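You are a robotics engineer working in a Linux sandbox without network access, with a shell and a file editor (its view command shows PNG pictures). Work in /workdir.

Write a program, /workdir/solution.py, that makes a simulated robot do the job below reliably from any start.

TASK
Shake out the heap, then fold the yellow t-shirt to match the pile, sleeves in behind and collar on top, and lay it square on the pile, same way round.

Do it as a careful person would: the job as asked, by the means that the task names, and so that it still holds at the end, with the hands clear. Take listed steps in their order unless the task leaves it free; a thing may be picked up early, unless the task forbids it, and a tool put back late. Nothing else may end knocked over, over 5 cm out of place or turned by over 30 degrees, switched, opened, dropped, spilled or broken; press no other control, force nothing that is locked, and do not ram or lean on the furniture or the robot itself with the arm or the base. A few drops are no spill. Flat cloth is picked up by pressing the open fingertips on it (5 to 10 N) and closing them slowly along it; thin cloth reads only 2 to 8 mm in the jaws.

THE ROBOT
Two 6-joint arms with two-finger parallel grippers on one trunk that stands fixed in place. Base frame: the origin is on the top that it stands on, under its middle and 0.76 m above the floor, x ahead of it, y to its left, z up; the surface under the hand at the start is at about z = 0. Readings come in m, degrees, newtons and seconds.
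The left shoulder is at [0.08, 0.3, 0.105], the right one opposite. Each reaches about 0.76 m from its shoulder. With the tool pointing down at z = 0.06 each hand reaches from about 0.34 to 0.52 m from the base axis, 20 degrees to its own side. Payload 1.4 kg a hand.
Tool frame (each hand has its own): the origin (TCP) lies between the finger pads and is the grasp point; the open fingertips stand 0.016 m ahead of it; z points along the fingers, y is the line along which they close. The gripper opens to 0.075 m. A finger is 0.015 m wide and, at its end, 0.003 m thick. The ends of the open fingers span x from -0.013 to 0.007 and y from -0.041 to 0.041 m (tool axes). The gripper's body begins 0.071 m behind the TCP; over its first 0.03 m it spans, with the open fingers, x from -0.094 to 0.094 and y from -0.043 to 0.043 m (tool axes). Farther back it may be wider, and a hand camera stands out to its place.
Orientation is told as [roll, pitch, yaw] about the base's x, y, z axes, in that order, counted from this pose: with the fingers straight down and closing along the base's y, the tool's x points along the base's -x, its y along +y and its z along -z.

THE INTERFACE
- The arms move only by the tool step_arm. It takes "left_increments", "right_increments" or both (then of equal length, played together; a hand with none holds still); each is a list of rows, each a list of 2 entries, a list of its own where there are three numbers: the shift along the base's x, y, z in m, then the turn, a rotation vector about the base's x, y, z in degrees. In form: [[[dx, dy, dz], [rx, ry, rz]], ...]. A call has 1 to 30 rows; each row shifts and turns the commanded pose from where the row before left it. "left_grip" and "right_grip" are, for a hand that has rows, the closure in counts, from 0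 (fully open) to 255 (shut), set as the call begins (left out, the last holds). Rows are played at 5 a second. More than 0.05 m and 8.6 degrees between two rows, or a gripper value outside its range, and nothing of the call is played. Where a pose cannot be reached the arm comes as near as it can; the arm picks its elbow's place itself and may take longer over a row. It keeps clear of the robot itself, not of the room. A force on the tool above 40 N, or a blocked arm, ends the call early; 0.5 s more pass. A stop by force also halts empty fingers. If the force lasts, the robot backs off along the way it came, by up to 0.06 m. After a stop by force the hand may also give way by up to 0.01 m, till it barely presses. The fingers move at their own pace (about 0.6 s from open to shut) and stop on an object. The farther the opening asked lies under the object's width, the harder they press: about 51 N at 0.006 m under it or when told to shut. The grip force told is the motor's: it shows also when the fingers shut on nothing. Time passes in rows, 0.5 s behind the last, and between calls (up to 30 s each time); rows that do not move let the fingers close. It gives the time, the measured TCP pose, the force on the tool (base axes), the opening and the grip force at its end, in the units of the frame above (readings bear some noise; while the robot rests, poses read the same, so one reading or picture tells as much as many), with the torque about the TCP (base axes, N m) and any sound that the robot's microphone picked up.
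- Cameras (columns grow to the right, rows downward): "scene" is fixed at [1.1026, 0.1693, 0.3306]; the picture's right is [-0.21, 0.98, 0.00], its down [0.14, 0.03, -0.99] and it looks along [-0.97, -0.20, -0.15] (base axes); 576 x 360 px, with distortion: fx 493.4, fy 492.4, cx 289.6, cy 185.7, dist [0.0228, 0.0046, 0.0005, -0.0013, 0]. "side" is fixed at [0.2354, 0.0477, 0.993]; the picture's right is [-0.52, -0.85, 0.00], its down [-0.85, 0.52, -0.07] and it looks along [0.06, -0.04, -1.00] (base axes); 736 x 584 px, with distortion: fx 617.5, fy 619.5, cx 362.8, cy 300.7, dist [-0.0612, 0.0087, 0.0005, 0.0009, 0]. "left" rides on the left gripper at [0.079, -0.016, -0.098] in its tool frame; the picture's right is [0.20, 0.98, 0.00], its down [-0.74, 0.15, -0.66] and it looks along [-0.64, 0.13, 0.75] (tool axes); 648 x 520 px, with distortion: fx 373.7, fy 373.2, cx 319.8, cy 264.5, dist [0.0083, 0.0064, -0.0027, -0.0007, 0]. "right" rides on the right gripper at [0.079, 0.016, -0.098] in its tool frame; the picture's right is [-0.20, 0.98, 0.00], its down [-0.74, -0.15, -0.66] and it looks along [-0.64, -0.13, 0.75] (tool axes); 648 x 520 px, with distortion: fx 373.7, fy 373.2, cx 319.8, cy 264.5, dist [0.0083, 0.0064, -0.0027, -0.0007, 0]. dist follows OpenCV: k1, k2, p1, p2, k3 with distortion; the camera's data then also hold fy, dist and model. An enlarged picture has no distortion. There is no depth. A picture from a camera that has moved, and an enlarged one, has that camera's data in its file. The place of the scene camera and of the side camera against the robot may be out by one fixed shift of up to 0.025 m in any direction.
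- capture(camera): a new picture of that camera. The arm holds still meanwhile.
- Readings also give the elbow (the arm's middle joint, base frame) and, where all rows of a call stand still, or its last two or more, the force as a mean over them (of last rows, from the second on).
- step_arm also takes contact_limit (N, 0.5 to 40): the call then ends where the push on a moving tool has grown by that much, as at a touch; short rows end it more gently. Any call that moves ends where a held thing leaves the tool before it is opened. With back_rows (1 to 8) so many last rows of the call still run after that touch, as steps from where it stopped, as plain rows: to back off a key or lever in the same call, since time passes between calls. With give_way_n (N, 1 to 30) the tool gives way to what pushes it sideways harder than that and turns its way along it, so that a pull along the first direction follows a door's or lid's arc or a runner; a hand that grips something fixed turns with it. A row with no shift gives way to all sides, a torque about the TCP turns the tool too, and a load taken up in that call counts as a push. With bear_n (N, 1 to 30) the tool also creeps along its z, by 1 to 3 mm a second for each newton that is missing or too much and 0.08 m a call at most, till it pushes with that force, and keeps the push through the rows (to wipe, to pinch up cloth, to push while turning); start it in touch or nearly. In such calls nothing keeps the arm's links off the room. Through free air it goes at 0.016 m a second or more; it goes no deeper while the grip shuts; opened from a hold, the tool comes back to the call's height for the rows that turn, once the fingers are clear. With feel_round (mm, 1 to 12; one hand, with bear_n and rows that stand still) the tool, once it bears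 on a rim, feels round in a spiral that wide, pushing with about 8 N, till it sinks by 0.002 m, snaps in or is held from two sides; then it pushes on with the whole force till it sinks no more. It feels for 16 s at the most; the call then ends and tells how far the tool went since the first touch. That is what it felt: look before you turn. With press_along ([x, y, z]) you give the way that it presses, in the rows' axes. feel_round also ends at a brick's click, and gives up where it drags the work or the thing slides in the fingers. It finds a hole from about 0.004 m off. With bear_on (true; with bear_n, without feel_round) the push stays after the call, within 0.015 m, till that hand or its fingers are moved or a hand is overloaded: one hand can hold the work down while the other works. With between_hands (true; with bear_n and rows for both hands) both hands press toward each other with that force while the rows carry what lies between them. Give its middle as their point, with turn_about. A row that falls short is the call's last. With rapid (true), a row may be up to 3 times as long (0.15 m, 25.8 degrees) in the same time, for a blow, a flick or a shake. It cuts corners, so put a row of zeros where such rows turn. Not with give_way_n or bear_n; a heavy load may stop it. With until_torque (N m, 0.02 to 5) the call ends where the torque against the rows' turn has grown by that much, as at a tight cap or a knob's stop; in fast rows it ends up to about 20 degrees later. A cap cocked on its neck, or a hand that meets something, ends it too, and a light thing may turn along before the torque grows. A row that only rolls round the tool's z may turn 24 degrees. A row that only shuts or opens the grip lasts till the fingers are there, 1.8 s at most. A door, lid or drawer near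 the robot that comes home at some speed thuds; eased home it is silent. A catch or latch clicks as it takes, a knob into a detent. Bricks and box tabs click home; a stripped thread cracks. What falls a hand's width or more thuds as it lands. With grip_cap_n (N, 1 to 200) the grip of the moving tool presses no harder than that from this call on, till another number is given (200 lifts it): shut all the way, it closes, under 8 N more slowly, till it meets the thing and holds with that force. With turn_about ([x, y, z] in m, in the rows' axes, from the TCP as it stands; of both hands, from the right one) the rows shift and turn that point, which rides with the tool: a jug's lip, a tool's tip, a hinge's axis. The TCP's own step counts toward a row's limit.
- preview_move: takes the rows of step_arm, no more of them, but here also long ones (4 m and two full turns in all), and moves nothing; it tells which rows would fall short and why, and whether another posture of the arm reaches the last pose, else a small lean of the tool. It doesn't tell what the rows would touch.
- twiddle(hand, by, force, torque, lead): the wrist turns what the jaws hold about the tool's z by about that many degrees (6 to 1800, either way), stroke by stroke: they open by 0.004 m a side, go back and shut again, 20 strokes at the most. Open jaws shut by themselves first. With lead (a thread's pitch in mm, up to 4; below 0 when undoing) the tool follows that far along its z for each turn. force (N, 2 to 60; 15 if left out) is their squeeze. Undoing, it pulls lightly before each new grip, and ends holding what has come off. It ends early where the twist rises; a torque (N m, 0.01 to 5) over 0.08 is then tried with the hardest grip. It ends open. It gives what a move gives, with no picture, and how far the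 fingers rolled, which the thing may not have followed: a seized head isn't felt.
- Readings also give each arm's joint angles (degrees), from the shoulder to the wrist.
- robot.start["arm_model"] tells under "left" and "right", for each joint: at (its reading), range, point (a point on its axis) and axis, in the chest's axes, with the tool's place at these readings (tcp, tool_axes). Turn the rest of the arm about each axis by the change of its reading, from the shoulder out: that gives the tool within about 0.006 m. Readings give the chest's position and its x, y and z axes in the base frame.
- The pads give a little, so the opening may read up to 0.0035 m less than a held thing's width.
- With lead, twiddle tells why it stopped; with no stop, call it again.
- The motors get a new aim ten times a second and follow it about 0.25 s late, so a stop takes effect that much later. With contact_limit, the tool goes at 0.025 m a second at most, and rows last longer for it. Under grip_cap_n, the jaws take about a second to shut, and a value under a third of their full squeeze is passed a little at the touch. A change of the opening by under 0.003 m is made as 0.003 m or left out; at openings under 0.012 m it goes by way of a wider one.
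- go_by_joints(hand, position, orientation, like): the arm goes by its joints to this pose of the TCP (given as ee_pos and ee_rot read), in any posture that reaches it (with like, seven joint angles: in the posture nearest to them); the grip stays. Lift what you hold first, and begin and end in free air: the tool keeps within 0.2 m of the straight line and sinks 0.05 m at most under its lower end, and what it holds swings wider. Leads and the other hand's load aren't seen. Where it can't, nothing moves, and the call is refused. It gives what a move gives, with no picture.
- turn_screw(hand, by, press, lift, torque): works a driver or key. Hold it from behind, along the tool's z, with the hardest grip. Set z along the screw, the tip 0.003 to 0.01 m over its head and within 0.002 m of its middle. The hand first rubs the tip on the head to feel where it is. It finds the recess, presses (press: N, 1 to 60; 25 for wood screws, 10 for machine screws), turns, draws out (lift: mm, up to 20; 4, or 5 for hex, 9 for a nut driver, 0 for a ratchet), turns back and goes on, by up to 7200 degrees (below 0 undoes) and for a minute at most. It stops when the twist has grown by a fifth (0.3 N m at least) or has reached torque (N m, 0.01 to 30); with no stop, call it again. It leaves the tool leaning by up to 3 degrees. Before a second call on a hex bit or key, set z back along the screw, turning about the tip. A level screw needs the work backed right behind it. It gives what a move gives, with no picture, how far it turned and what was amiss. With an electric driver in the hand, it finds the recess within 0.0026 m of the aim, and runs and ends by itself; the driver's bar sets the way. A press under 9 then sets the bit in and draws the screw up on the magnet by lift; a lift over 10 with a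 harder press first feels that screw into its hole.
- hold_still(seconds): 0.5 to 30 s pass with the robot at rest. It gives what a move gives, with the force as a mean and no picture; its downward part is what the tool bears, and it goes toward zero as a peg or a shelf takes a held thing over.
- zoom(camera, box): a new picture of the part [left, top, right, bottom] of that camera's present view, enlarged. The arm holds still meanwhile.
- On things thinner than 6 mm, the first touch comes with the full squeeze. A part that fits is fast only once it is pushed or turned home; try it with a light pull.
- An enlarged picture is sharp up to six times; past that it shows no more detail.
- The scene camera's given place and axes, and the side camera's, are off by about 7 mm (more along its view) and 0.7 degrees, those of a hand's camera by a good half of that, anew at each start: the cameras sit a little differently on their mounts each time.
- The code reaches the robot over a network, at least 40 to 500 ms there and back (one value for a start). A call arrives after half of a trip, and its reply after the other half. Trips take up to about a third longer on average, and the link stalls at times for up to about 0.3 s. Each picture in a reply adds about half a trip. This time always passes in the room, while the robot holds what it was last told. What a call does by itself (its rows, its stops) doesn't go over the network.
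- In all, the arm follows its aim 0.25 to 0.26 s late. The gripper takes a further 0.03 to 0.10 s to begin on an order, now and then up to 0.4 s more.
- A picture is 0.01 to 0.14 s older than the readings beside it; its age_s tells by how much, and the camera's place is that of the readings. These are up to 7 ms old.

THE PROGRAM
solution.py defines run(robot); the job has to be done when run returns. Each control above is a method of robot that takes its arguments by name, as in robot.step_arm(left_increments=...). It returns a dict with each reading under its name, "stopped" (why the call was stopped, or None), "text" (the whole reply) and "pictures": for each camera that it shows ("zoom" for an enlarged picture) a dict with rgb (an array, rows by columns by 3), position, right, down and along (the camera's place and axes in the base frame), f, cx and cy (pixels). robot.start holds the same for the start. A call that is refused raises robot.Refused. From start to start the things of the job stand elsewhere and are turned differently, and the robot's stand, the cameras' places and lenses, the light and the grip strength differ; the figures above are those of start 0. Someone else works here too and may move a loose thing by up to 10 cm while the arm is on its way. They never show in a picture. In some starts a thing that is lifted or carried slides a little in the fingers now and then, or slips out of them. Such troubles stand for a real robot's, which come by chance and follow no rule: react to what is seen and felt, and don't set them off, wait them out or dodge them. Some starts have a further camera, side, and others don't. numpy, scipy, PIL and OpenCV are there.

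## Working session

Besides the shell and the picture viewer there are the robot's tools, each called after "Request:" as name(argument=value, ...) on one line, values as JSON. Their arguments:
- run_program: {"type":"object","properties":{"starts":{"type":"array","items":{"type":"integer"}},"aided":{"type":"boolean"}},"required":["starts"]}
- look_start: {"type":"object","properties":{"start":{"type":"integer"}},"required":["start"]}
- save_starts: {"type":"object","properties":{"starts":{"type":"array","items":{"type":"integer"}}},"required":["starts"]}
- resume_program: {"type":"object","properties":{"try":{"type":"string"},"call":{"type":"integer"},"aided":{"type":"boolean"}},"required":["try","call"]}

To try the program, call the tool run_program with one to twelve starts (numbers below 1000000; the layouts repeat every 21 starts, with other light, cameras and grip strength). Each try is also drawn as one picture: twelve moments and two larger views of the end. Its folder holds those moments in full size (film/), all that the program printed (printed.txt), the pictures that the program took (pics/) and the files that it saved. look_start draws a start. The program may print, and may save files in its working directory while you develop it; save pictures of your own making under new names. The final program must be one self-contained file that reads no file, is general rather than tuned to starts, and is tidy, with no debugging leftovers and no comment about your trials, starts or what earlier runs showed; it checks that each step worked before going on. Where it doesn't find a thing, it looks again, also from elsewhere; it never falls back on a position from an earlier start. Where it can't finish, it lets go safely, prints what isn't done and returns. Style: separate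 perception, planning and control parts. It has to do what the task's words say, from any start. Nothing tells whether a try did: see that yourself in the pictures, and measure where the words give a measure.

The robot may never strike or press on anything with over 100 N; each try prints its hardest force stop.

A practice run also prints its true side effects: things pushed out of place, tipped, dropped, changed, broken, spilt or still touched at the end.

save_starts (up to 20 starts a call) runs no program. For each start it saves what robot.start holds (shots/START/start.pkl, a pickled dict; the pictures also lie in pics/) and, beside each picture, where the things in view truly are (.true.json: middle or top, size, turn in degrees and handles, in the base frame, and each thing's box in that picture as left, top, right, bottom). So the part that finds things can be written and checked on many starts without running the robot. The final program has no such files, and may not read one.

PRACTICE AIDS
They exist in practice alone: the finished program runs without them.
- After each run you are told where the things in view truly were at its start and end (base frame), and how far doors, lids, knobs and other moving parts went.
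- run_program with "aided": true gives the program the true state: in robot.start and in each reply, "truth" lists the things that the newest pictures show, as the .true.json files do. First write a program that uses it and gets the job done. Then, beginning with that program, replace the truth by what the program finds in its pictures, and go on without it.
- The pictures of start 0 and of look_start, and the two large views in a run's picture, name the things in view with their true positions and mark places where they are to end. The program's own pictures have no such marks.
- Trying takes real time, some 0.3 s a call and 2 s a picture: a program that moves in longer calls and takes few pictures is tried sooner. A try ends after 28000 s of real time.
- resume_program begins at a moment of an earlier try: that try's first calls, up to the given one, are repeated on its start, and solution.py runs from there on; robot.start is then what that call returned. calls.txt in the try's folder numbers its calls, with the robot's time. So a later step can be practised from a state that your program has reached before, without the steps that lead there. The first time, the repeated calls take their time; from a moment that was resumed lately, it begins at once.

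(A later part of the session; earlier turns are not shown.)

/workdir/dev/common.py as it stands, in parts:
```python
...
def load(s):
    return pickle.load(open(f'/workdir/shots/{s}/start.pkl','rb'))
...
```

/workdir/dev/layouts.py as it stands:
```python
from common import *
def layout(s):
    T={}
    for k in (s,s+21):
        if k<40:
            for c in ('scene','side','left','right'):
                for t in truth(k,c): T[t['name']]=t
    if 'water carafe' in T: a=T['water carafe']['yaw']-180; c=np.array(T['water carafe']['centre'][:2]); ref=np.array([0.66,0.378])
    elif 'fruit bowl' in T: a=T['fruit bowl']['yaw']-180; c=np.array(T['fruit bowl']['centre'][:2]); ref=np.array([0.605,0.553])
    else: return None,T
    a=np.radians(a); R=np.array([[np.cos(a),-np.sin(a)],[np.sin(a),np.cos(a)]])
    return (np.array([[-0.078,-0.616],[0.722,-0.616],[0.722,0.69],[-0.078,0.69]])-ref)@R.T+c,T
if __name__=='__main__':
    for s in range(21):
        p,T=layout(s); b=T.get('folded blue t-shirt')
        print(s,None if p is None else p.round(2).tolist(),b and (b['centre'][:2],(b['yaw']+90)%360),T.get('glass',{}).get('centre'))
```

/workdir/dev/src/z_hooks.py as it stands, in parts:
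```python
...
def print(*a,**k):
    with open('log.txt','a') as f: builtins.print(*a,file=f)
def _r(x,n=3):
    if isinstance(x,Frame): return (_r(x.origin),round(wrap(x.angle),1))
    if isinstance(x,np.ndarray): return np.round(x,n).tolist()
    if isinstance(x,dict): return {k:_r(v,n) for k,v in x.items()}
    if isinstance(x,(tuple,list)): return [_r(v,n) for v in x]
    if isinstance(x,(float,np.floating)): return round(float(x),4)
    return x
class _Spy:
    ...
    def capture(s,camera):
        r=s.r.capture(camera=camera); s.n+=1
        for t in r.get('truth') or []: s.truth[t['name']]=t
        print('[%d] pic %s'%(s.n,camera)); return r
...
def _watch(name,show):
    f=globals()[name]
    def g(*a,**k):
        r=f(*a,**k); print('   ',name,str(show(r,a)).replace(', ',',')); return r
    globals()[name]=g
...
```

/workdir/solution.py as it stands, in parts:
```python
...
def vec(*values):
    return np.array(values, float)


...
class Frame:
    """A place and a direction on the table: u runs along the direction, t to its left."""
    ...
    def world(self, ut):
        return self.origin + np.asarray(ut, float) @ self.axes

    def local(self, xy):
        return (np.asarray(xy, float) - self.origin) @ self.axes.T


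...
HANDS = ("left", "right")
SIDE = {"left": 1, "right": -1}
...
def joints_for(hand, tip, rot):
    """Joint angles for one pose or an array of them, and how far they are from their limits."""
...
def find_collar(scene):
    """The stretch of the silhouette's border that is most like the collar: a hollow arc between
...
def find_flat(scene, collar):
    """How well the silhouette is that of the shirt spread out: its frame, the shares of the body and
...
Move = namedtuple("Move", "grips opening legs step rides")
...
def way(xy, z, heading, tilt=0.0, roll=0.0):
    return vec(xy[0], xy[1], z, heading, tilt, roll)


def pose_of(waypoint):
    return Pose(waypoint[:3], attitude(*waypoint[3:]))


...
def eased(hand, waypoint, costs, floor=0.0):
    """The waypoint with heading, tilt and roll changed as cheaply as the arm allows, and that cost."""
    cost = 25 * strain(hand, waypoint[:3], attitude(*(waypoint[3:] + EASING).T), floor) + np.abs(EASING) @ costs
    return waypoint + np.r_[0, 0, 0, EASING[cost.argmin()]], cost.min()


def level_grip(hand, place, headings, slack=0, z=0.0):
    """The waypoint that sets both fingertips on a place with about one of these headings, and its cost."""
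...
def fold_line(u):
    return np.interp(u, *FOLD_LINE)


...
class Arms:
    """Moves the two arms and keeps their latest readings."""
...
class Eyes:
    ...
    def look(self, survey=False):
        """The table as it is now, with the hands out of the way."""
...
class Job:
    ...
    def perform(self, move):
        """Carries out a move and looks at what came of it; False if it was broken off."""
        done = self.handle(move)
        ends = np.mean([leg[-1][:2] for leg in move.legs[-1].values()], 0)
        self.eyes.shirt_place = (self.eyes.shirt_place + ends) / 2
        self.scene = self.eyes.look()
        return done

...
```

```bash
cd /workdir; ls runs | tail -40; ls start0/pics; cat dev/story.py; cat dev/build.py; cat start0/pics/000_side.true.json 2>/dev/null | head -60; ls shots/0 shots/0/pics
```

```text
009_start19
009_start2
009_start20
009_start23
009_start25
009_start4
009_start5
009_start6
010_start0
010_start10
010_start15
010_start17
010_start19
010_start2
010_start23
010_start25
010_start4
010_start5
010_start6
010_start9
fk_start0
fk_start1
fk_start10
fk_start11
fk_start12
fk_start13
fk_start14
fk_start15
fk_start16
fk_start17
fk_start18
fk_start2
fk_start20
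fk_start3
fk_start4
fk_start5
fk_start6
fk_start7
fk_start8
fk_start9
000_left.json
000_left.png
000_right.json
000_right.png
000_scene.json
000_scene.png
000_side.json
000_side.png
"""story.py RUN STARTS [W] [box] [from]: one row of maps per start, each labelled with the move that led to it"""
import sys,glob,re
from common import *
run=sys.argv[1]; starts=sys.argv[2].split(',') if sys.argv[2]!='all' else sorted([d.split('start')[1] for d in glob.glob(f'../runs/{run}_start*')],key=int)
W=int(sys.argv[3]) if len(sys.argv)>3 else 200; x0,x1,y0,y1=eval(sys.argv[4]) if len(sys.argv)>4 and sys.argv[4] else (0.08,0.68,-0.36,0.28)
sel=eval(sys.argv[5]) if len(sys.argv)>5 else slice(1,None); cols=1600//W; rows=[]
for s in starts:
    d=f'../runs/{run}_start{s}'; lab={}; last=''
    for l in open(d+'/log.txt'):
        m=re.match(r'\s+plan_(\w+) \((\[.*?\]),(None)?',l)
        if m and not m[3]: last=m[1][:5]+re.sub(r"[\[\]']",'',m[2])
        m=re.match(r'\s+MOVE (.*)',l)
        if m: last=m[1]
        m=re.match(r'\s+LOOK (\d+)',l)
        if m: lab[int(m[1])]=last; last=''
    ims=[]
    for f in sorted(glob.glob(d+'/map_*.png'))[sel]:
        im=rd(f)[int((x0+0.1)/0.002):int((x1+0.1)/0.002),int((y0+0.7)/0.002):int((y1+0.7)/0.002)][::-1,::-1]; n=int(f[-7:-4])
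        im=cv2.resize(im,(W,int(W*im.shape[0]/im.shape[1])),interpolation=cv2.INTER_AREA if W<im.shape[1] else cv2.INTER_CUBIC); cv2.putText(im,f'{s}:{n} {lab.get(n,"")}',(2,12),0,0.45,(255,0,0),1); ims.append(im)
    if not ims: continue
    if len(sys.argv)>6: rows+=ims
    else: rows+=ims+[np.zeros_like(ims[0])]*(-len(ims)%cols)
out=sheet(rows,cols); save('m.png',out); print(out.shape)
"""build.py [variants.py]: dev build with hooks; build.py final: clean build"""
import sys,glob,numpy as np
from common import load
src=''.join(open(f).read() for f in sorted(glob.glob('/workdir/dev/src/[a-e]_*.py')))
if sys.argv[1:]!=['final']:
    V={}
    if sys.argv[1:]:
        g={}; exec(open(sys.argv[1]).read(),g)
        for s,v in g['V'].items():
            st=load(s); V[str(st['left_ee_pos'])+str(st['right_ee_pos'])+str(np.round(st['pictures']['scene']['position'],4).tolist())]=v
        assert len(V)==len(g['V'])
    src+=open('/workdir/dev/src/z_hooks.py').read()+'VARIANTS=%r\n'%V
open('/workdir/solution.py','w').write(src)
shots/0:
pics
start.pkl

shots/0/pics:
000_left.json
000_left.png
000_left.true.json
000_right.json
000_right.png
000_right.true.json
000_scene.json
000_scene.png
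000_scene.true.json
000_side.json
000_side.png
000_side.true.json
```

View /workdir/start0/pics/000_side.png

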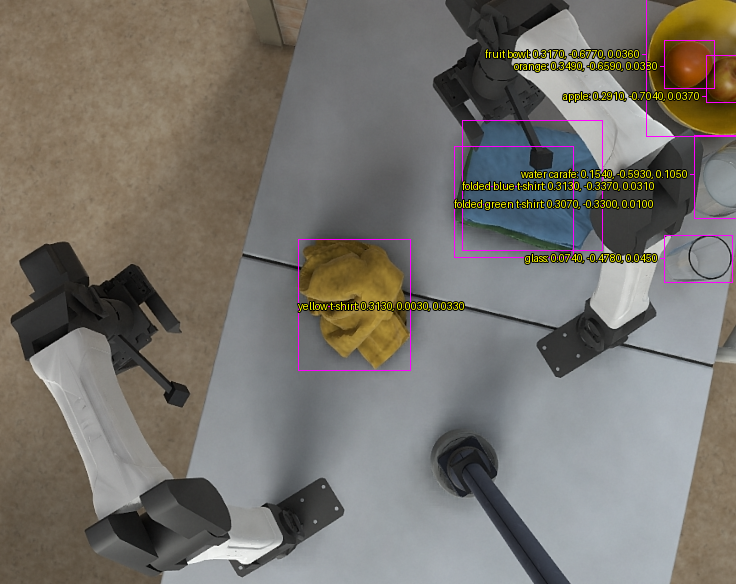

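View /workdir/start0/pics/000_scene.png

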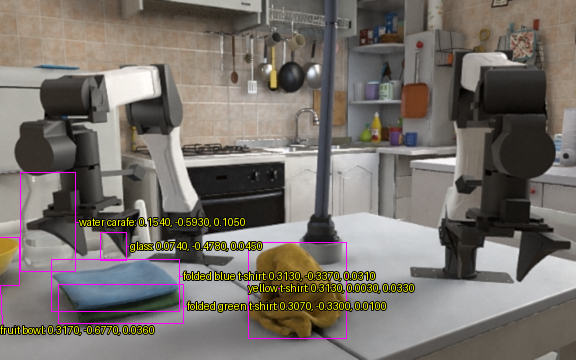

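```bash
cd /workdir/dev; python3 story.py 010 2,4,10,15,17,25 200 "(0.05,0.70,-0.36,0.32)" "slice(1,9)"; cat ../shots/0/pics/000_side.true.json | head -70
```

```text
(1140, 1600, 3)
{"time_s": 0.0, "things": [{"name": "yellow t-shirt", "centre": [0.313, 0.003, 0.033], "corners": [[0.195, 0.041, 0.005], [0.214, -0.033, 0.042], [0.369, -0.06, 0.003], [0.421, 0.039, 0.005]], "top_z": 0.116, "own_corners": [[0.352, 0.069, 0.002], [0.328, 0.021, 0.001], [0.21, 0.028, 0.001], [0.405, 0.008, 0.001]], "lies_open": 0.19, "neck": [0.245, -0.041, 0.003], "box": [298, 239, 410, 370]}, {"name": "folded blue t-shirt", "centre": [0.313, -0.337, 0.031], "size": [0.189, 0.229, 0.021], "yaw": 136.0, "tilt": 0, "foot_top_z": [0.021, 0.042], "box": [462, 120, 602, 250]}, {"name": "folded green t-shirt", "centre": [0.307, -0.33, 0.01], "size": [0.189, 0.229, 0.021], "yaw": 133.0, "tilt": 0, "foot_top_z": [-0.002, 0.022], "box": [454, 146, 573, 257]}, {"name": "orange", "centre": [0.349, -0.659, 0.038], "size": [0.074, 0.074, 0.07], "yaw": 48.0, "tilt": 17, "foot_top_z": [-0.009, 0.085], "box": [664, 40, 714, 88]}, {"name": "glass", "centre": [0.074, -0.478, 0.045], "size": [0.068, 0.065, 0.09], "yaw": 34.0, "tilt": 0, "foot_top_z": [0.0, 0.09], "box": [664, 235, 732, 282]}, {"name": "water carafe", "centre": [0.154, -0.593, 0.105], "size": [0.104, 0.101, 0.211], "yaw": 45.0, "tilt": 0, "foot_top_z": [0.0, 0.211], "box": [694, 135, 749, 218]}, {"name": "fruit bowl", "centre": [0.317, -0.677, 0.036], "size": [0.23, 0.219, 0.072], "yaw": 45.0, "tilt": 0, "foot_top_z": [0.0, 0.072], "box": [646, -4, 748, 136]}, {"name": "apple", "centre": [0.291, -0.704, 0.037], "size": [0.072, 0.07, 0.066], "yaw": 46.0, "tilt": 3, "foot_top_z": [0.002, 0.073], "box": [706, 55, 747, 102]}]}
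```

View /workdir/dev/out/m.png

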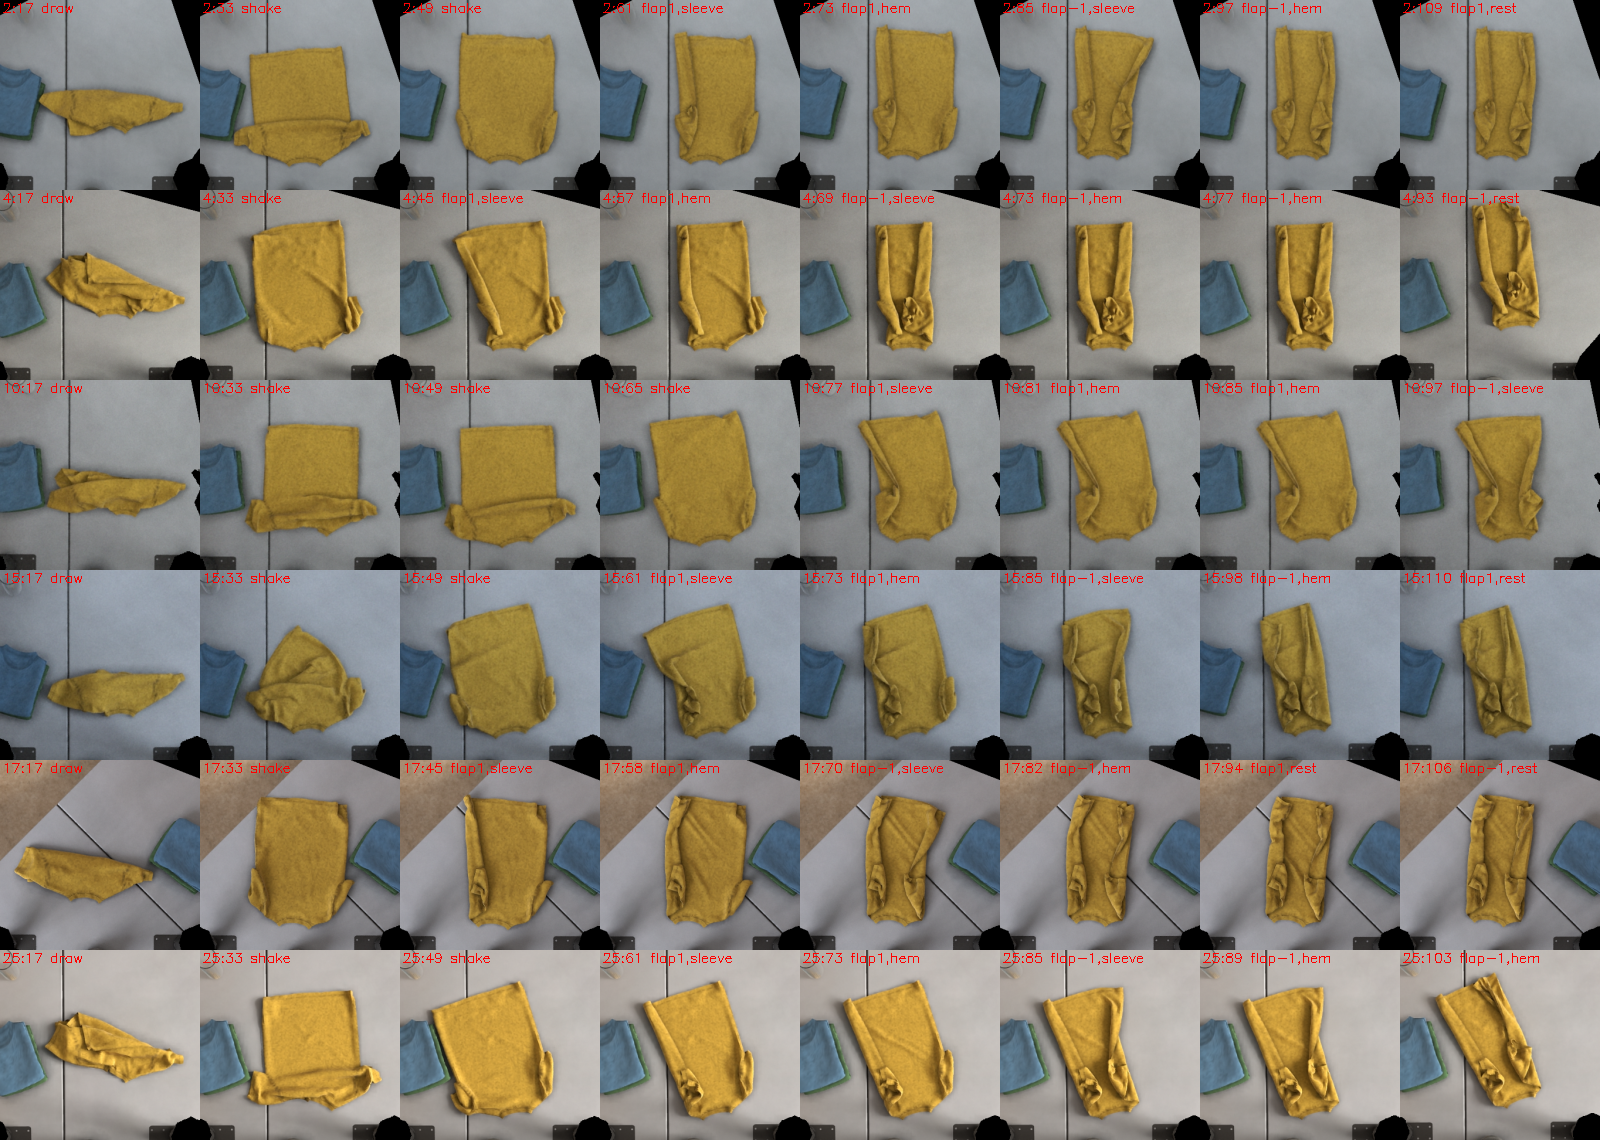

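```bash
cd /workdir/dev; cat t6.py; cat plib.py; cat common.py; grep -h "LOOK" ../runs/010_start2/log.txt ../runs/010_start17/log.txt | cut -c1-200; ls
```

```text
from plib import *
from layouts import layout
for n in range(21):
    tp,T=layout(n); b=T.get('folded blue t-shirt'); y=T['yellow t-shirt']
    print(n,'heap',y['centre'][:2],'pile',b and (b['centre'][:2],b['yaw']),'table',None if tp is None else np.round(tp,2).tolist(),{k[:5]:v['centre'][:2] for k,v in T.items() if k in('glass','water carafe')})
import sys,glob,json,time
sys.path.insert(0,'/workdir/dev')
from common import *
for f in sorted(glob.glob('/workdir/dev/src/[a-e]_*.py')): exec(compile(open(f).read(),f,'exec'))
def canvas(scene,z=0.004):
    im=np.zeros(MAP_SHAPE+(3,),np.uint8); best=np.zeros(MAP_SHAPE)
    for v in scene.views:
        m=np.where(v.laid(v.labels,z)==UNSEEN,0,v.steepness()+(v.name=='side')); b=m>best
        im[b]=v.laid(v.rgb,z,True)[b]; best[b]=m[b]
    return im
def dots(im,pts,c,r=1):
    for p in np.atleast_2d(pts):
        q=cell_of(p[:2]); cv2.circle(im,(int(round(q[1])),int(round(q[0]))),r,c,-1)
def crop(im,xr,yr):
    a=cell_of((xr[0],yr[0])).astype(int); b=cell_of((xr[1],yr[1])).astype(int)
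    a=np.maximum(a,0); return np.ascontiguousarray(im[a[0]:b[0],a[1]:b[1]][::-1,::-1])
PAL=np.array([[0,0,0],[150,90,40],[200,200,200],[255,220,0],[0,80,255],[0,160,0]],np.uint8)
import pickle, json, numpy as np, cv2, os
def load(s):
    return pickle.load(open(f'/workdir/shots/{s}/start.pkl','rb'))
def truth(s,cam='side'):
    return json.load(open(f'/workdir/shots/{s}/pics/000_{cam}.true.json'))['things']
def save(name,rgb):
    cv2.imwrite('/workdir/dev/out/'+name,cv2.cvtColor(np.ascontiguousarray(rgb),cv2.COLOR_RGB2BGR))
def sheet(ims,cols,size=None,labels=None):
    if size is None: size=ims[0].shape[1::-1]
    rows=(len(ims)+cols-1)//cols
    out=np.zeros((rows*size[1],cols*size[0],3),np.uint8)
    for i,im in enumerate(ims):
        if im.ndim==2: im=np.dstack([im]*3)
        t=cv2.resize(im,size,interpolation=cv2.INTER_AREA)
        if labels is not None: cv2.putText(t,str(labels[i]),(4,16),0,0.55,(255,0,0),2)
        out[i//cols*size[1]:(i//cols+1)*size[1],i%cols*size[0]:(i%cols+1)*size[0]]=t
    return out
def project(p,X):
    X=np.asarray(X,float); d=X-p['position']
    z=d@p['along']; x=(d@p['right'])/z; y=(d@p['down'])/z
    if p.get('dist') is not None:
        k1,k2,p1,p2,k3=p['dist']; r2=x*x+y*y
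        s=1+k1*r2+k2*r2*r2+k3*r2**3
        x,y=x*s+2*p1*x*y+p2*(r2+2*x*x), y*s+p1*(r2+2*y*y)+2*p2*x*y
    return np.stack([p['f']*x+p['cx'],p.get('fy',p['f'])*y+p['cy']],-1)
def topview(p,z=0,xr=(-0.2,0.8),yr=(-0.75,0.75),res=0.003):
    xs=np.arange(xr[1],xr[0],-res); ys=np.arange(yr[1],yr[0],-res)
    Y,X=np.meshgrid(ys,xs)
    uv=project(p,np.stack([X,Y,np.full_like(X,z)],-1)).astype(np.float32)
    return cv2.remap(p['rgb'],uv[...,0],uv[...,1],cv2.INTER_LINEAR)
def rd(path):
    return cv2.cvtColor(cv2.imread(path),cv2.COLOR_BGR2RGB)
def pic(path):
    j=json.load(open(path[:-4]+'.json')); p={k:(np.array(v) if isinstance(v,list) else v) for k,v in j.items()}; p['rgb']=rd(path); return p
    LOOK 4 views 1 area 0.0291 centre [0.224, 0.065] shift [0.0, 0.0] TRUTH c [0.205, 0.066, 0.033] top 0.116 open 0.19 neck [0.284, 0.045, 0.003]
    LOOK 17 views 1 area 0.0474 centre [0.323, -0.043] shift [-0.008, 0.002] TRUTH c [0.318, -0.048, 0.017] top 0.049 open 0.33 neck [0.263, -0.06, 0.006]
    LOOK 33 views 1 area 0.1266 centre [0.333, -0.023] shift [-0.01, -0.002] TRUTH c [0.31, -0.026, 0.006] top 0.029 open 0.84 neck [0.144, -0.038, 0.002]
    LOOK 49 views 1 area 0.1307 centre [0.367, -0.045] shift [-0.01, -0.003] TRUTH c [0.345, -0.043, 0.006] top 0.027 open 0.85 neck [0.152, -0.037, 0.002]
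    LOOK 61 views 1 area 0.1076 centre [0.365, -0.075] shift [-0.011, -0.006] TRUTH c [0.345, -0.058, 0.007] top 0.035 open 0.7 neck [0.152, -0.036, 0.002]
    LOOK 73 views 1 area 0.1089 centre [0.382, -0.072] shift [-0.005, -0.006] TRUTH c [0.356, -0.054, 0.007] top 0.035 open 0.72 neck [0.163, -0.028, 0.002]
    LOOK 85 views 1 area 0.0870 centre [0.39, -0.044] shift [-0.006, -0.002] TRUTH c [0.356, -0.039, 0.008] top 0.035 open 0.59 neck [0.165, -0.03, 0.002]
    LOOK 97 views 1 area 0.0820 centre [0.382, -0.036] shift [-0.007, -0.001] TRUTH c [0.357, -0.037, 0.008] top 0.035 open 0.55 neck [0.165, -0.03, 0.002]
    LOOK 109 views 1 area 0.0817 centre [0.381, -0.036] shift [-0.009, -0.004] TRUTH c [0.357, -0.034, 0.008] top 0.037 open 0.54 neck [0.165, -0.025, 0.002]
    LOOK 121 views 1 area 0.0806 centre [0.381, -0.038] shift [-0.009, -0.001] TRUTH c [0.359, -0.039, 0.008] top 0.036 open 0.54 neck [0.166, -0.025, 0.002]
    LOOK 4 views 1 area 0.0269 centre [0.341, -0.005] shift [0.0, 0.0] TRUTH c [0.336, 0.003, 0.033] top 0.116 open 0.19 neck [0.274, -0.05, 0.003]
    LOOK 17 views 1 area 0.0517 centre [0.309, 0.048] shift [0.0, 0.003] TRUTH c [0.308, 0.062, 0.014] top 0.039 open 0.37 neck [0.221, 0.033, 0.002]
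    LOOK 33 views 1 area 0.1283 centre [0.354, -0.022] shift [-0.003, 0.002] TRUTH c [0.33, -0.013, 0.006] top 0.033 open 0.86 neck [0.137, 0.004, 0.002]
    LOOK 45 views 1 area 0.1096 centre [0.355, -0.041] shift [-0.006, 0.005] TRUTH c [0.33, -0.028, 0.007] top 0.033 open 0.74 neck [0.137, 0.004, 0.002]
    LOOK 58 views 1 area 0.1077 centre [0.356, -0.039] shift [-0.006, 0.007] TRUTH c [0.338, -0.025, 0.007] top 0.032 open 0.73 neck [0.147, 0.013, 0.002]
    LOOK 70 views 1 area 0.0878 centre [0.364, -0.019] shift [-0.004, 0.006] TRUTH c [0.338, -0.011, 0.009] top 0.039 open 0.6 neck [0.148, 0.012, 0.002]
    LOOK 82 views 1 area 0.0849 centre [0.358, -0.017] shift [-0.005, 0.004] TRUTH c [0.339, -0.011, 0.009] top 0.039 open 0.58 neck [0.148, 0.012, 0.002]
    LOOK 94 views 1 area 0.0827 centre [0.356, -0.015] shift [-0.008, 0.006] TRUTH c [0.34, -0.011, 0.009] top 0.039 open 0.57 neck [0.152, 0.017, 0.002]
    LOOK 106 views 1 area 0.0838 centre [0.358, -0.018] shift [-0.007, 0.005] TRUTH c [0.342, -0.013, 0.008] top 0.038 open 0.57 neck [0.152, 0.017, 0.002]
    LOOK 128 views 3 area 0.0742 centre [0.344, -0.025] shift [-0.01, 0.006] TRUTH c [0.333, -0.018, 0.008] top 0.036 open 0.58 neck [0.138, 0.006, 0.002]
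    LOOK 137 views 1 area 0.0847 centre [0.346, -0.022] shift [-0.01, 0.006] TRUTH c [0.333, -0.018, 0.008] top 0.036 open 0.58 neck [0.138, 0.006, 0.002]
base0.py
base1.py
base2.py
build.py
common.py
exp7.py
fake.py
fake2.py
fake3.py
fg.py
fit0.py
kin0.py
layouts.py
look0.py
maps.py
out
plib.py
src
stages.py
story.py
t1.py
t2.py
t3.py
t4.py
t5.py
t6.py
tr0.py
v.py
```

```bash
cd /workdir/dev; python3 t6.py; cat layouts.py | head -40; cat fake3.py
```

```text
0 heap [0.313, 0.003] pile ([0.313, -0.337], 136.0) table [[-0.03, 0.63], [-0.59, 0.07], [0.33, -0.86], [0.9, -0.29]] {'glass': [0.074, -0.478], 'water': [0.154, -0.593]}
1 heap [0.291, -0.066] pile ([0.344, -0.373], 142.0) table [[-0.03, 0.56], [-0.59, -0.0], [0.33, -0.93], [0.9, -0.36]] {'glass': [0.082, -0.536], 'water': [0.154, -0.663]}
2 heap [0.205, 0.066] pile ([0.339, 0.272], -100.0) table [[-0.08, -0.62], [0.72, -0.62], [0.72, 0.69], [-0.08, 0.69]] {'glass': [0.635, 0.228], 'water': [0.66, 0.378]}
3 heap [0.361, -0.055] pile ([0.418, -0.363], 121.0) table [[0.04, 0.56], [-0.52, -0.0], [0.4, -0.93], [0.97, -0.36]] {'glass': [0.146, -0.525], 'water': [0.225, -0.663]}
4 heap [0.204, 0.036] pile ([0.324, 0.264], -67.0) table [[-0.08, -0.62], [0.72, -0.62], [0.72, 0.69], [-0.08, 0.69]] {'glass': [0.616, 0.263], 'water': [0.66, 0.378]}
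5 heap [0.229, 0.043] pile ([0.299, 0.301], -70.0) table [[-0.08, -0.62], [0.72, -0.62], [0.72, 0.69], [-0.08, 0.69]] {'water': [0.66, 0.378], 'glass': [0.657, 0.221]}
6 heap [0.198, 0.059] pile ([0.307, 0.287], -88.0) table [[-0.08, -0.62], [0.72, -0.62], [0.72, 0.69], [-0.08, 0.69]] {'glass': [0.631, 0.273], 'water': [0.66, 0.378]}
7 heap [0.203, -0.036] pile ([0.342, -0.329], 128.0) table [[-0.03, 0.63], [-0.59, 0.07], [0.33, -0.86], [0.9, -0.29]] {'water': [0.154, -0.593], 'glass': [0.074, -0.514]}
8 heap [0.425, 0.108] pile ([0.713, -0.03], 169.0) table [[-0.22, 0.38], [-0.22, -0.42], [1.09, -0.42], [1.09, 0.38]] {'glass': [0.66, -0.348], 'water': [0.778, -0.36]}
9 heap [0.233, 0.053] pile ([0.35, 0.301], -72.0) table [[-0.08, -0.62], [0.72, -0.62], [0.72, 0.69], [-0.08, 0.69]] {'glass': [0.648, 0.258], 'water': [0.66, 0.378]}
10 heap [0.165, 0.072] pile ([0.356, 0.271], -80.0) table [[-0.08, -0.62], [0.72, -0.62], [0.72, 0.69], [-0.08, 0.69]] {'water': [0.66, 0.378], 'glass': [0.665, 0.228]}
11 heap [0.292, 0.046] pile ([0.325, -0.281], 149.0) table [[-0.03, 0.63], [-0.59, 0.07], [0.33, -0.86], [0.9, -0.29]] {'water': [0.154, -0.593], 'glass': [0.058, -0.492]}
12 heap [0.287, -0.062] pile ([0.325, -0.364], 166.0) table [[-0.03, 0.56], [-0.59, -0.0], [0.33, -0.93], [0.9, -0.36]] {'glass': [0.075, -0.583], 'water': [0.154, -0.663]}
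13 heap [0.249, 0.01] pile ([0.309, -0.342], 131.0) table [[-0.1, 0.63], [-0.66, 0.07], [0.26, -0.86], [0.83, -0.29]] {'glass': [0.016, -0.448], 'water': [0.083, -0.593]}
14 heap [0.453, 0.13] pile None table [[-0.22, 0.38], [-0.22, -0.42], [1.09, -0.42], [1.09, 0.38]] {'glass': [0.645, -0.332], 'water': [0.778, -0.36]}
15 heap [0.224, 0.02] pile ([0.319, 0.272], -105.0) table [[-0.08, -0.62], [0.72, -0.62], [0.72, 0.69], [-0.08, 0.69]] {'glass': [0.64, 0.277], 'water': [0.66, 0.378]}
16 heap [0.364, 0.028] pile ([0.427, -0.306], 155.0) table [[0.04, 0.63], [-0.52, 0.07], [0.4, -0.86], [0.97, -0.29]] {'glass': [0.166, -0.472], 'water': [0.225, -0.593]}
17 heap [0.336, 0.003] pile ([0.359, -0.322], 149.0) table None {'glass': [0.164, -0.49]}
18 heap [0.346, -0.015] pile ([0.426, -0.307], 126.0) table [[0.04, 0.63], [-0.52, 0.07], [0.4, -0.86], [0.97, -0.29]] {'glass': [0.142, -0.511], 'water': [0.225, -0.593]}
19 heap [0.228, 0.044] pile ([0.338, 0.268], -95.0) table [[-0.08, -0.62], [0.72, -0.62], [0.72, 0.69], [-0.08, 0.69]] {'glass': [0.609, 0.256], 'water': [0.66, 0.378]}
20 heap [0.235, -0.056] pile ([0.325, -0.264], 134.0) table [[-0.03, 0.63], [-0.59, 0.07], [0.33, -0.86], [0.9, -0.29]] {'glass': [0.087, -0.5], 'water': [0.154, -0.593]}
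from common import *
def layout(s):
    T={}
    for k in (s,s+21):
        if k<40:
            for c in ('scene','side','left','right'):
                for t in truth(k,c): T[t['name']]=t
    if 'water carafe' in T: a=T['water carafe']['yaw']-180; c=np.array(T['water carafe']['centre'][:2]); ref=np.array([0.66,0.378])
    elif 'fruit bowl' in T: a=T['fruit bowl']['yaw']-180; c=np.array(T['fruit bowl']['centre'][:2]); ref=np.array([0.605,0.553])
    else: return None,T
    a=np.radians(a); R=np.array([[np.cos(a),-np.sin(a)],[np.sin(a),np.cos(a)]])
    return (np.array([[-0.078,-0.616],[0.722,-0.616],[0.722,0.69],[-0.078,0.69]])-ref)@R.T+c,T
if __name__=='__main__':
    for s in range(21):
        p,T=layout(s); b=T.get('folded blue t-shirt')
        print(s,None if p is None else p.round(2).tolist(),b and (b['centre'][:2],(b['yaw']+90)%360),T.get('glass',{}).get('centre'))
"""stand-in: kinematic arms (every row checked) and a drawn cloth.  fake3.py STARTS [noside] [K=V ...]"""
import sys,os,importlib.util,numpy as np,cv2
sys.path.insert(0,'/workdir/dev')
from common import *
from layouts import layout
A=np.array
def module():
    sp=importlib.util.spec_from_file_location('sol','/workdir/solution.py'); m=importlib.util.module_from_spec(sp); sp.loader.exec_module(m); return m
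m=module(); RES=0.0015; ORG=A([-0.3,-0.9]); SH=(900,1200)
def px(p): return np.round(((A(p)-ORG)/RES)[...,::-1]*16).astype(np.int32)
def fill(im,p,c): cv2.fillPoly(im,[px(p)],c,cv2.LINE_8,4)
def line(im,p,c,w=2): cv2.polylines(im,[px(p)],False,c,w,cv2.LINE_AA,4)
YEL=(185,140,35,255); DARK=(160,120,30,255); an=np.radians(np.linspace(-80,80,30))
FRONT=np.c_[0.06*np.cos(an),0.062*np.sin(an)]; SEAM=m.mirrored(m.TOP_EDGE[:3])+(0.012,0)
def move(im,F0,F1,flip=1):
    src=A([[0,0],[0.1,0],[0,0.1]]); M=cv2.getAffineTransform(np.float32(px(F0.world(src))/16),np.float32(px(F1.world(src*(flip,1)))/16))
    return cv2.warpAffine(im,M,SH[::-1],flags=cv2.INTER_NEAREST)
GRID=np.moveaxis(np.indices(SH),0,-1)*RES+ORG
class F:
    class Refused(Exception): pass
    def __init__(s,n,side=True):
        s.start=load(n); s.st=dict(s.start,text='',stopped=None); s.bad=[]; s.path=None; s.z=0.004; s.acts=[]
        if not side: s.start['pictures'].pop('side')
        tp,T=layout(n%21); tp=layout(0)[0]+0.02 if tp is None else tp; s.bg=np.zeros(SH+(4,),np.uint8); s.bg[:]=(150,125,95,255); fill(s.bg,tp,(160,162,168,255))
        b=T.get('folded blue t-shirt') or dict(centre=[0.75,0.02],yaw=169); s.pf=m.Frame(m.Frame(b['centre'][:2],b['yaw']-90).world((-0.1115,0)),b['yaw']-90)
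        s.pile=np.zeros_like(s.bg); fill(s.pile,s.pf.world(m.FOLDED_OUTLINE),(70,115,160,255)); line(s.pile,s.pf.world(FRONT),(58,98,138,255),5)
        p=load(n)['pictures']['side']; uv=project(p,np.dstack([GRID,np.full(SH,0.004)])).astype(np.float32)
        ye=(cv2.remap(m.classify(p['rgb']),uv[...,0],uv[...,1],cv2.INTER_NEAREST)==m.SHIRT)&(m.norm(GRID-T['yellow t-shirt']['centre'][:2])<0.17)
        s.cloth=np.zeros_like(s.bg); s.cloth[m.closed(ye,3)]=YEL
    def pose(s,h,st=None):
        st=st or s.st; R=m.Rotation.from_euler('xyz',st[h+'_ee_rot'],degrees=True).as_matrix()@m.DOWN; return A(st[h+'_ee_pos'])+R@m.TIP,R
    def preview_move(s,**k): return {'text':'every row is in reach'}
    def step_arm(s,**k):
        f=3 if k.get('rapid') else 1; st=dict(s.st); lens=set(); notes=[]; hands=[h for h in m.HANDS if h+'_increments' in k]
        if s.path and any(k.get(h+'_grip',255)<250 for h in hands): s.act(s.path); s.path=None
        for h in hands:
            rows=k[h+'_increments']; assert 1<=len(rows)<=30; lens.add(len(rows))
            p=A(st[h+'_ee_pos']); R=s.pose(h)[1]; q0=m.joints_for(h,p+R@m.TIP,R)[0]
            if 'bear_n' in k and h+'_grip' not in k: p=p+R[:,2]*0.009
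            for i,(d,w) in enumerate(rows):
                assert np.linalg.norm(d)<=0.05*f and np.linalg.norm(w)<=8.6*f,(d,w)
                p=p+d; R=m.Rotation.from_rotvec(w,degrees=True).as_matrix()@R; tip=p+R@m.TIP; q,mg=m.joints_for(h,tip,R)
                crowd=m.strain(h,tip,R)-max(4-mg,0)
                if mg<-1.5 or np.abs(q-q0).max()>24*min(f,1.7) or crowd>(4 if tip[2]<0.16 else 14): notes.append('%s row %d %s margin %.0f jump %.0f crowd %.0f'%(h[0],i,tip.round(2),mg,np.abs(q-q0).max(),crowd))
                q0=q
                if s.path is not None and h in s.path: s.path[h].append(tip)
            st[h+'_ee_pos']=p.round(4).tolist(); st[h+'_ee_rot']=m.Rotation.from_matrix(R@m.DOWN.T).as_euler('xyz',degrees=True).round(2).tolist()
            if h+'_grip' in k: st[h+'_grip_width']=round(max(0.004*('bear_n' in k),0.075*(1-k[h+'_grip']/255)),4)
        if 'bear_n' in k and any(k.get(h+'_grip')==255 for h in hands): s.path={h:[s.pose(h,st)[0]] for h in hands}
        assert len(lens)==1
        st['time_s']+=lens.pop()*0.2+0.8; st['text']=' '.join(notes[:1]+notes[1:][-1:]); s.st=st
        if notes: s.bad.append((len(s.acts),len(notes),notes[len(notes)//2]))
        return st
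    def act(s,path):
        P=np.mean([A(v) for v in path.values()],0); top=P[:,2].max(); a,b=P[0,:2],P[-1,:2]; back=m.angle_of(P[-6,:2]-b) if len(P)>6 else 0
        if top>0.42 and len(path)==1:
            s.acts.append('draw'); G=m.Frame(m.Frame(b,back).world((0.215,0.085)),back-90); s.cloth[:]=0
            fill(s.cloth,G.world(m.mirrored(m.TOP_EDGE+[(0.09,0.23),(0.16,0.2),(0.16,0)])),YEL); line(s.cloth,G.world(SEAM),DARK)
        elif top>0.42:
            s.acts.append('shake'); G=m.Frame(m.Frame(b,back).world((-0.05,0)),back); s.cloth[:]=0; fill(s.cloth,G.world(m.SHIRT_OUTLINE),YEL); line(s.cloth,G.world(SEAM),DARK); s.G=G
        elif P[-1,2]>0.05:
            s.acts.append('stack'); s.cloth[:]=0; G=m.Frame(m.Frame(b,back).world((0.215,0)),back+180); s.z=0.066
            fill(s.cloth,G.world(m.FOLDED_OUTLINE),YEL); line(s.cloth,G.world(FRONT),DARK,5); s.acts.append(str((s.pf.local(G.origin).round(3).tolist(),round(m.wrap(G.angle-s.pf.angle)))))
        else:
            s.acts.append('fold'); G=m.Frame((a+b)/2-0.008*m.unit(m.angle_of(a-b)),m.angle_of(a-b)); L=G.local(GRID); sel=L[...,0]>0
            if m.norm(a-b)<0.25 or abs(m.wrap(2*(G.angle-s.G.angle)))>90: sel&=np.abs(L[...,1])<0.17
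            part=s.cloth*sel[...,None]; s.cloth[sel]=0; part=move(part.astype(np.uint8),G,G,-1); s.cloth[part[...,3]>0]=part[part[...,3]>0]
    def capture(s,camera):
        if camera in m.HANDS:
            sg=m.SIDE[camera]; R=s.pose(camera)[1]; ax=A([[0.20*sg,0.98,0],[-0.74,0.15*sg,-0.66],[-0.64,0.13*sg,0.75]]); U,_,V=np.linalg.svd(ax); ax=U@V@R.T
            p=dict(position=A(s.st[camera+'_ee_pos'])+R@[0.079,-0.016*sg,-0.098],right=ax[0],down=ax[1],along=ax[2],f=373.7,cx=320,cy=264); size=(648,520)
        else: p=dict(s.start['pictures'][camera],dist=None); p['fy']=p['f']; size=p['rgb'].shape[1::-1]
        X,Y=np.meshgrid(np.arange(size[0]),np.arange(size[1])); d=np.dstack([(X-p['cx'])/p['f'],(Y-p['cy'])/p['f'],np.ones(X.shape)])@A([p['right'],p['down'],p['along']])
        out=np.zeros(size[::-1]+(3,),np.uint8); out[:]=(150,125,95)
        for z,layer in sorted([(0,s.bg),(0.038,s.pile),(s.z,s.cloth)],key=lambda l:l[0]):
            W=A(p['position'])+d*((z-p['position'][2])/np.minimum(d[...,2:],-0.01)); uv=((W[...,:2]+((0.008,-0.005) if camera=='side' else 0)-ORG)/RES).astype(np.float32)
            im=cv2.remap(layer,uv[...,1],uv[...,0],cv2.INTER_NEAREST); out[im[...,3]>0]=im[im[...,3]>0][:,:3]
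        p['rgb']=out; return dict(s.st,pictures={camera:p})
if __name__=='__main__':
    for n in eval('['+sys.argv[1]+']'):
        d=f'/workdir/runs/fk_start{n}'; os.system(f'rm -rf {d}; mkdir -p {d}'); os.chdir(d); m=module(); f=F(n,'noside' not in sys.argv)
        for kv in sys.argv[2:]:
            if '=' in kv: setattr(m,kv.split('=')[0],eval(kv.split('=')[1])); m.VARIANTS={}
        m.run(f); log=open('log.txt').read()
        print(n,'t=%.0f'%f.st['time_s'],' '.join(f.acts),[l for l in log.split('\n') if 'Not done' in l or 'Error' in l])
        for b in f.bad[:4]: print('      ',b)
```

```bash
cd /workdir/dev; grep -n "LOOK 49" -A3 ../runs/010_start2/log.txt | cut -c1-250; sed -n 44,52p ../runs/010_start2/calls.txt | cut -c1-200
mkdir -p exps
cat > exps/e1.py <<'EOF'
PRE_SCENE=True
def plan_tuck(frame, side):
    options = []
    for hands in (HANDS, HANDS[::-1]):
        grips, up, down, total = {}, {}, {}, 0
        for hand, u in zip(hands, (0.045, 0.425)):
            line = fold_line(u)
            grip, cost = level_grip(hand, frame.world((u, side * line)), [frame.angle], 15)
            path = [eased(hand, way(frame.world((u, side * (line + t))), z, grip[3], grip[4], -side * roll), vec(4, 1, 1.5))
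                    for t, z, roll in ((-0.02, 0.05, 0), (-0.14, 0.175, 15), (-0.11, 0.115, 30), (-0.045, 0.05, 30), (0.005, 0.014, 30))]
            grips[hand], up[hand], down[hand] = grip, [w for w, _ in path[:2]], [w for w, _ in path[2:]]
            total += cost + np.mean([c for _, c in path])
        options.append((total, Move(grips, 0.034, [up, down], 0.03, True)))
    return min(options, key=lambda option: option[0])[1]

def plan_half(frame):
    grips, up, down = {}, {}, {}
    for hand in HANDS:
        t = 0.062 * SIDE[hand]
        heading = frame.angle - 90 * SIDE[hand]
        grips[hand] = way(frame.world((0.225, t)), 0, heading, 18)
        path = [eased(hand, way(frame.world((u, t)), z, heading, 18, -SIDE[hand] * roll), vec(4, 3, 1))[0]
                for u, z, roll in ((0.2, 0.05, 0), (0.06, 0.245, 0), (0.09, 0.18, 20), (0.2, 0.07, 25), (0.265, 0.024, 25))]
        up[hand], down[hand] = path[:2], path[2:]
    return Move(grips, 0.04, [up, down], 0.03, True)
_watch('plan_tuck',_mv); _watch('plan_half',_mv)
def _mid(self,hands):
    self.robot.capture('scene'); self.robot.capture('side'); return True
Arms.shake=_mid
def _do(self):
    self.eyes.shift=vec(-0.01,-0.003)
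    self.scene=self.eyes.look(survey=False)
    frame=find_flat(self.scene,find_collar(self.scene)).frame
    for side in (1,-1):
        self.perform(plan_tuck(frame,side))
        L=frame.local(self.scene.points); edge=[np.percentile(side*L[np.abs(L[:,0]-u)<0.03,1],98) for u in (0.08,0.2,0.3,0.4)]
        print('edges',_r(edge))
        frame=Frame(frame.world((0,side*(np.median(edge)-0.088))),frame.angle)
    self.perform(plan_half(frame))
Job.do=_do
EOF
cat > build.py <<'EOF'
"""build.py [variants.py] [exps/x.py]: dev build with hooks; build.py final: clean build"""
import sys,glob,numpy as np
from common import load
src=''.join(open(f).read() for f in sorted(glob.glob('/workdir/dev/src/[a-e]_*.py')))
if sys.argv[1:]!=['final']:
    V={}; extra=''
    for a in sys.argv[1:]:
        if a.startswith('exps/'): extra+=open(a).read(); continue
        g={}; exec(open(a).read(),g)
        for s,v in g['V'].items():
            st=load(s); V[str(st['left_ee_pos'])+str(st['right_ee_pos'])+str(np.round(st['pictures']['scene']['position'],4).tolist())]=v
        assert len(V)==len(g['V'])
    src+=open('/workdir/dev/src/z_hooks.py').read()+'VARIANTS=%r\n'%V+extra
open('/workdir/solution.py','w').write(src)
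EOF
python3 build.py exps/e1.py
cat > t7.py <<'EOF'
import importlib.util,os,numpy as np
os.chdir('/tmp')
sp=importlib.util.spec_from_file_location('sol','/workdir/solution.py'); m=importlib.util.module_from_spec(sp); sp.loader.exec_module(m)
np.set_printoptions(precision=3,suppress=True,linewidth=200)
F=m.Frame((0.14,-0.038),0)
for mv in (m.plan_tuck(F,1),m.plan_tuck(F,-1),m.plan_half(F)):
    for h in mv.grips:
        print(h)
        for w in [mv.grips[h]]+[w for l in mv.legs for w in l[h]]:
            q,mg=m.joints_for(h,*m.pose_of(w)); print('  ',w,q.round(0),round(float(mg)))
EOF
python3 t7.py
```

```text
69:    LOOK 49 views 1 area 0.1307 centre [0.367, -0.045] shift [-0.01, -0.003] TRUTH c [0.345, -0.043, 0.006] top 0.027 open 0.85 neck [0.152, -0.037, 0.002]
70-    find_collar [([0.141,-0.039],-1.6),3.2223,0.007]
71-    find_flat [([0.136,-0.04],-0.8),0.9654,[0.0,0.1667],0.0]
72-    plan_flap ([1,'sleeve'],({'left': [0.294,0.112,0.0,-0.844,0.0,0.0]},'->',{'left': [0.292,-0.001,0.016,-0.844,0.0,0.0]}))
44 91.1 s step_arm
45 91.2 s capture
46 91.5 s capture
47 93.7 s step_arm
48 96.4 s step_arm
49 96.5 s capture
50 100.1 s step_arm
51 100.3 s capture
52 101.2 s step_arm
left
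   [ 0.185  0.053  0.    -0.     0.     0.   ] [-56.  11. 118.  51.   0. -56.] 37
   [ 0.185  0.033  0.05  -0.     0.     0.   ] [-58.  11. 106.  63.   0. -58.] 25
   [  0.185  -0.087   0.175  -0.      0.    -15.   ] [-64.  22.  64.  80.  -7. -65.] 8
   [  0.185  -0.057   0.115  -0.      0.    -30.   ] [-58.   2. 108.  43. -15. -62.] 45
   [  0.185   0.008   0.05   -0.      0.    -30.   ] [-50.  -5. 130.  31. -19. -54.] 40
   [  0.185   0.058   0.014  -0.      0.    -30.   ] [-42.  -9. 142.  25. -22. -46.] 28
right
   [ 0.565  0.041  0.     0.    38.     0.   ] [ 39.  62.  40.  46. -23.  32.] 16
   [ 0.565  0.021  0.05   0.    38.     0.   ] [ 37.  58.  37.  53. -22.  31.] 13
   [  0.565  -0.099   0.175   0.     44.    -15.   ] [ 31.  47.  31.  69. -35.  27.] 7
   [  0.565  -0.069   0.115   0.     56.    -30.   ] [ 39.  52.  43.  58. -57.  41.] 19
   [  0.565  -0.004   0.05    0.     56.    -24.   ] [ 43.  61.  41.  51. -55.  42.] 17
   [ 0.565  0.046  0.014  0.    44.    -6.   ] [ 42.  64.  37.  48. -33.  35.] 13
left
   [ 0.185 -0.129  0.     0.     0.     0.   ] [-69.  46.  65.  69.   0. -69.] 19
   [ 0.185 -0.109  0.05   0.     0.     0.   ] [-68.  40.  64.  76.   0. -68.] 12
   [ 0.185  0.011  0.175  0.     0.    -9.   ] [-57.   7.  82.  83.  -5. -58.] 5
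   [ 0.185 -0.019  0.115  0.     0.     0.   ] [-62.  19.  80.  80.   0. -62.] 8
   [ 0.185 -0.084  0.05   0.     0.     6.   ] [-68.  40.  64.  81.   2. -68.] 7
   [ 0.185 -0.134  0.014  0.     6.     6.   ] [-72.  52.  50.  81.   8. -73.] 7
right
   [ 0.565 -0.117  0.    -0.    20.     0.   ] [21. 56. 47. 58. -7. 20.] 23
   [ 0.565 -0.097  0.05  -0.    26.     0.   ] [ 24.  50.  47.  58. -10.  22.] 23
   [ 0.565  0.023  0.175 -0.    44.    15.   ] [34. 46. 36. 53. -9. 24.] 12
   [ 0.565 -0.007  0.115 -0.    26.    30.   ] [23. 52. 35. 57. 18. 22.] 11
   [ 0.565 -0.072  0.05  -0.    20.    30.   ] [16. 50. 53. 50. 24. 16.] 29
   [ 0.565 -0.122  0.014 -0.    20.    30.   ] [10. 48. 64. 43. 26. 11.] 40
left
   [  0.365   0.024   0.    -90.     18.      0.   ] [-40.  28.  94.  46. -14.  48.] 42
   [  0.34    0.024   0.05  -90.     18.      0.   ] [-43.  21.  92.  54. -13.  46.] 34
   [  0.2     0.024   0.245 -90.     18.     18.   ] [-72.   1.  74.  83.  12.  17.] 5
   [  0.23    0.024   0.18  -90.     18.     -8.   ] [-53.  11.  76.  83. -17.  37.] 5
   [  0.34    0.024   0.07  -90.     18.    -19.   ] [-38.  38.  64.  83. -25.  57.] 5
   [  0.405   0.024   0.024 -90.     18.    -13.   ] [-34.  48.  57.  77. -22.  58.] 11
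right
   [ 0.365 -0.1    0.    90.    18.     0.   ] [ 31.  20. 106.  45.  15. -58.] 43
   [ 0.34 -0.1   0.05 90.   18.    0.  ] [ 33.  12. 104.  54.  15. -56.] 34
   [  0.2    -0.1     0.245  90.     18.    -18.   ] [ 66. -14.  87.  83.  -9. -23.] 5
   [ 0.23 -0.1   0.18 90.   18.    2.  ] [ 46.  -5.  93.  81.  14. -43.] 7
   [ 0.34 -0.1   0.07 90.   18.   19.  ] [ 29.  29.  79.  82.  24. -66.] 6
   [ 0.405 -0.1    0.024 90.    18.    19.   ] [ 25.  45.  63.  83.  24. -71.] 5
```

Request:
resume_program(try="010_start2", call=49, aided=true)

```text
start 2: the program crashed; ended at 97 s after 0 calls; force stops 0; side effects: none; picture: runs/011_start2/film.png
truly, at the start (base frame, m): yellow t-shirt middle [0.205, 0.066, 0.033], its own corners (two of the hem, then the upper outer ends) [[0.131, 0.049, 0.002], [0.182, 0.064, 0.001], [0.257, -0.027, 0.001], [0.139, 0.129, 0.001]], the middle of its top edge [0.284, 0.045, 0.003], 19% lying open; folded blue t-shirt middle [0.339, 0.272, 0.031], turned -100.0 degrees; folded green t-shirt middle [0.336, 0.259, 0.01], turned -102.0 degrees; glass middle [0.635, 0.228, 0.045], turned -174.0 degrees; water carafe middle [0.66, 0.378, 0.105], turned 180.0 degrees; orange middle [0.57, 0.563, 0.038], turned -177.0 degrees; fruit bowl middle [0.605, 0.553, 0.036], turned -180.0 degrees; apple middle [0.642, 0.554, 0.037], turned -179.0 degrees
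truly, at the end (base frame, m): yellow t-shirt middle [0.345, -0.043, 0.006], its own corners (two of the hem, then the upper outer ends) [[0.571, 0.108, 0.012], [0.564, -0.188, 0.014], [0.256, -0.142, 0.007], [0.284, 0.071, 0.001]], the middle of its top edge [0.152, -0.037, 0.002], 85% lying open; folded blue t-shirt middle [0.34, 0.277, 0.031], turned -100.0 degrees; folded green t-shirt middle [0.336, 0.26, 0.01], turned -102.0 degrees; water carafe middle [0.66, 0.378, 0.105], turned 180.0 degrees; glass middle [0.635, 0.228, 0.045], turned -174.0 degrees
Traceback (most recent call last):
  File "solution.py", line 1294, in run
    key=str(robot.start['left_ee_pos'])+str(robot.start['right_ee_pos'])+str(np.round(robot.start['pictures']['scene']['position'],4).tolist())
                                                                                      ~~~~~~~~~~~~~~~~~~~~~~~^^^^^^^^^
KeyError: 'scene'
```

```bash
ls -t /workdir/runs | head -3
```

```text
011_start2
010_start0
010_start23
```

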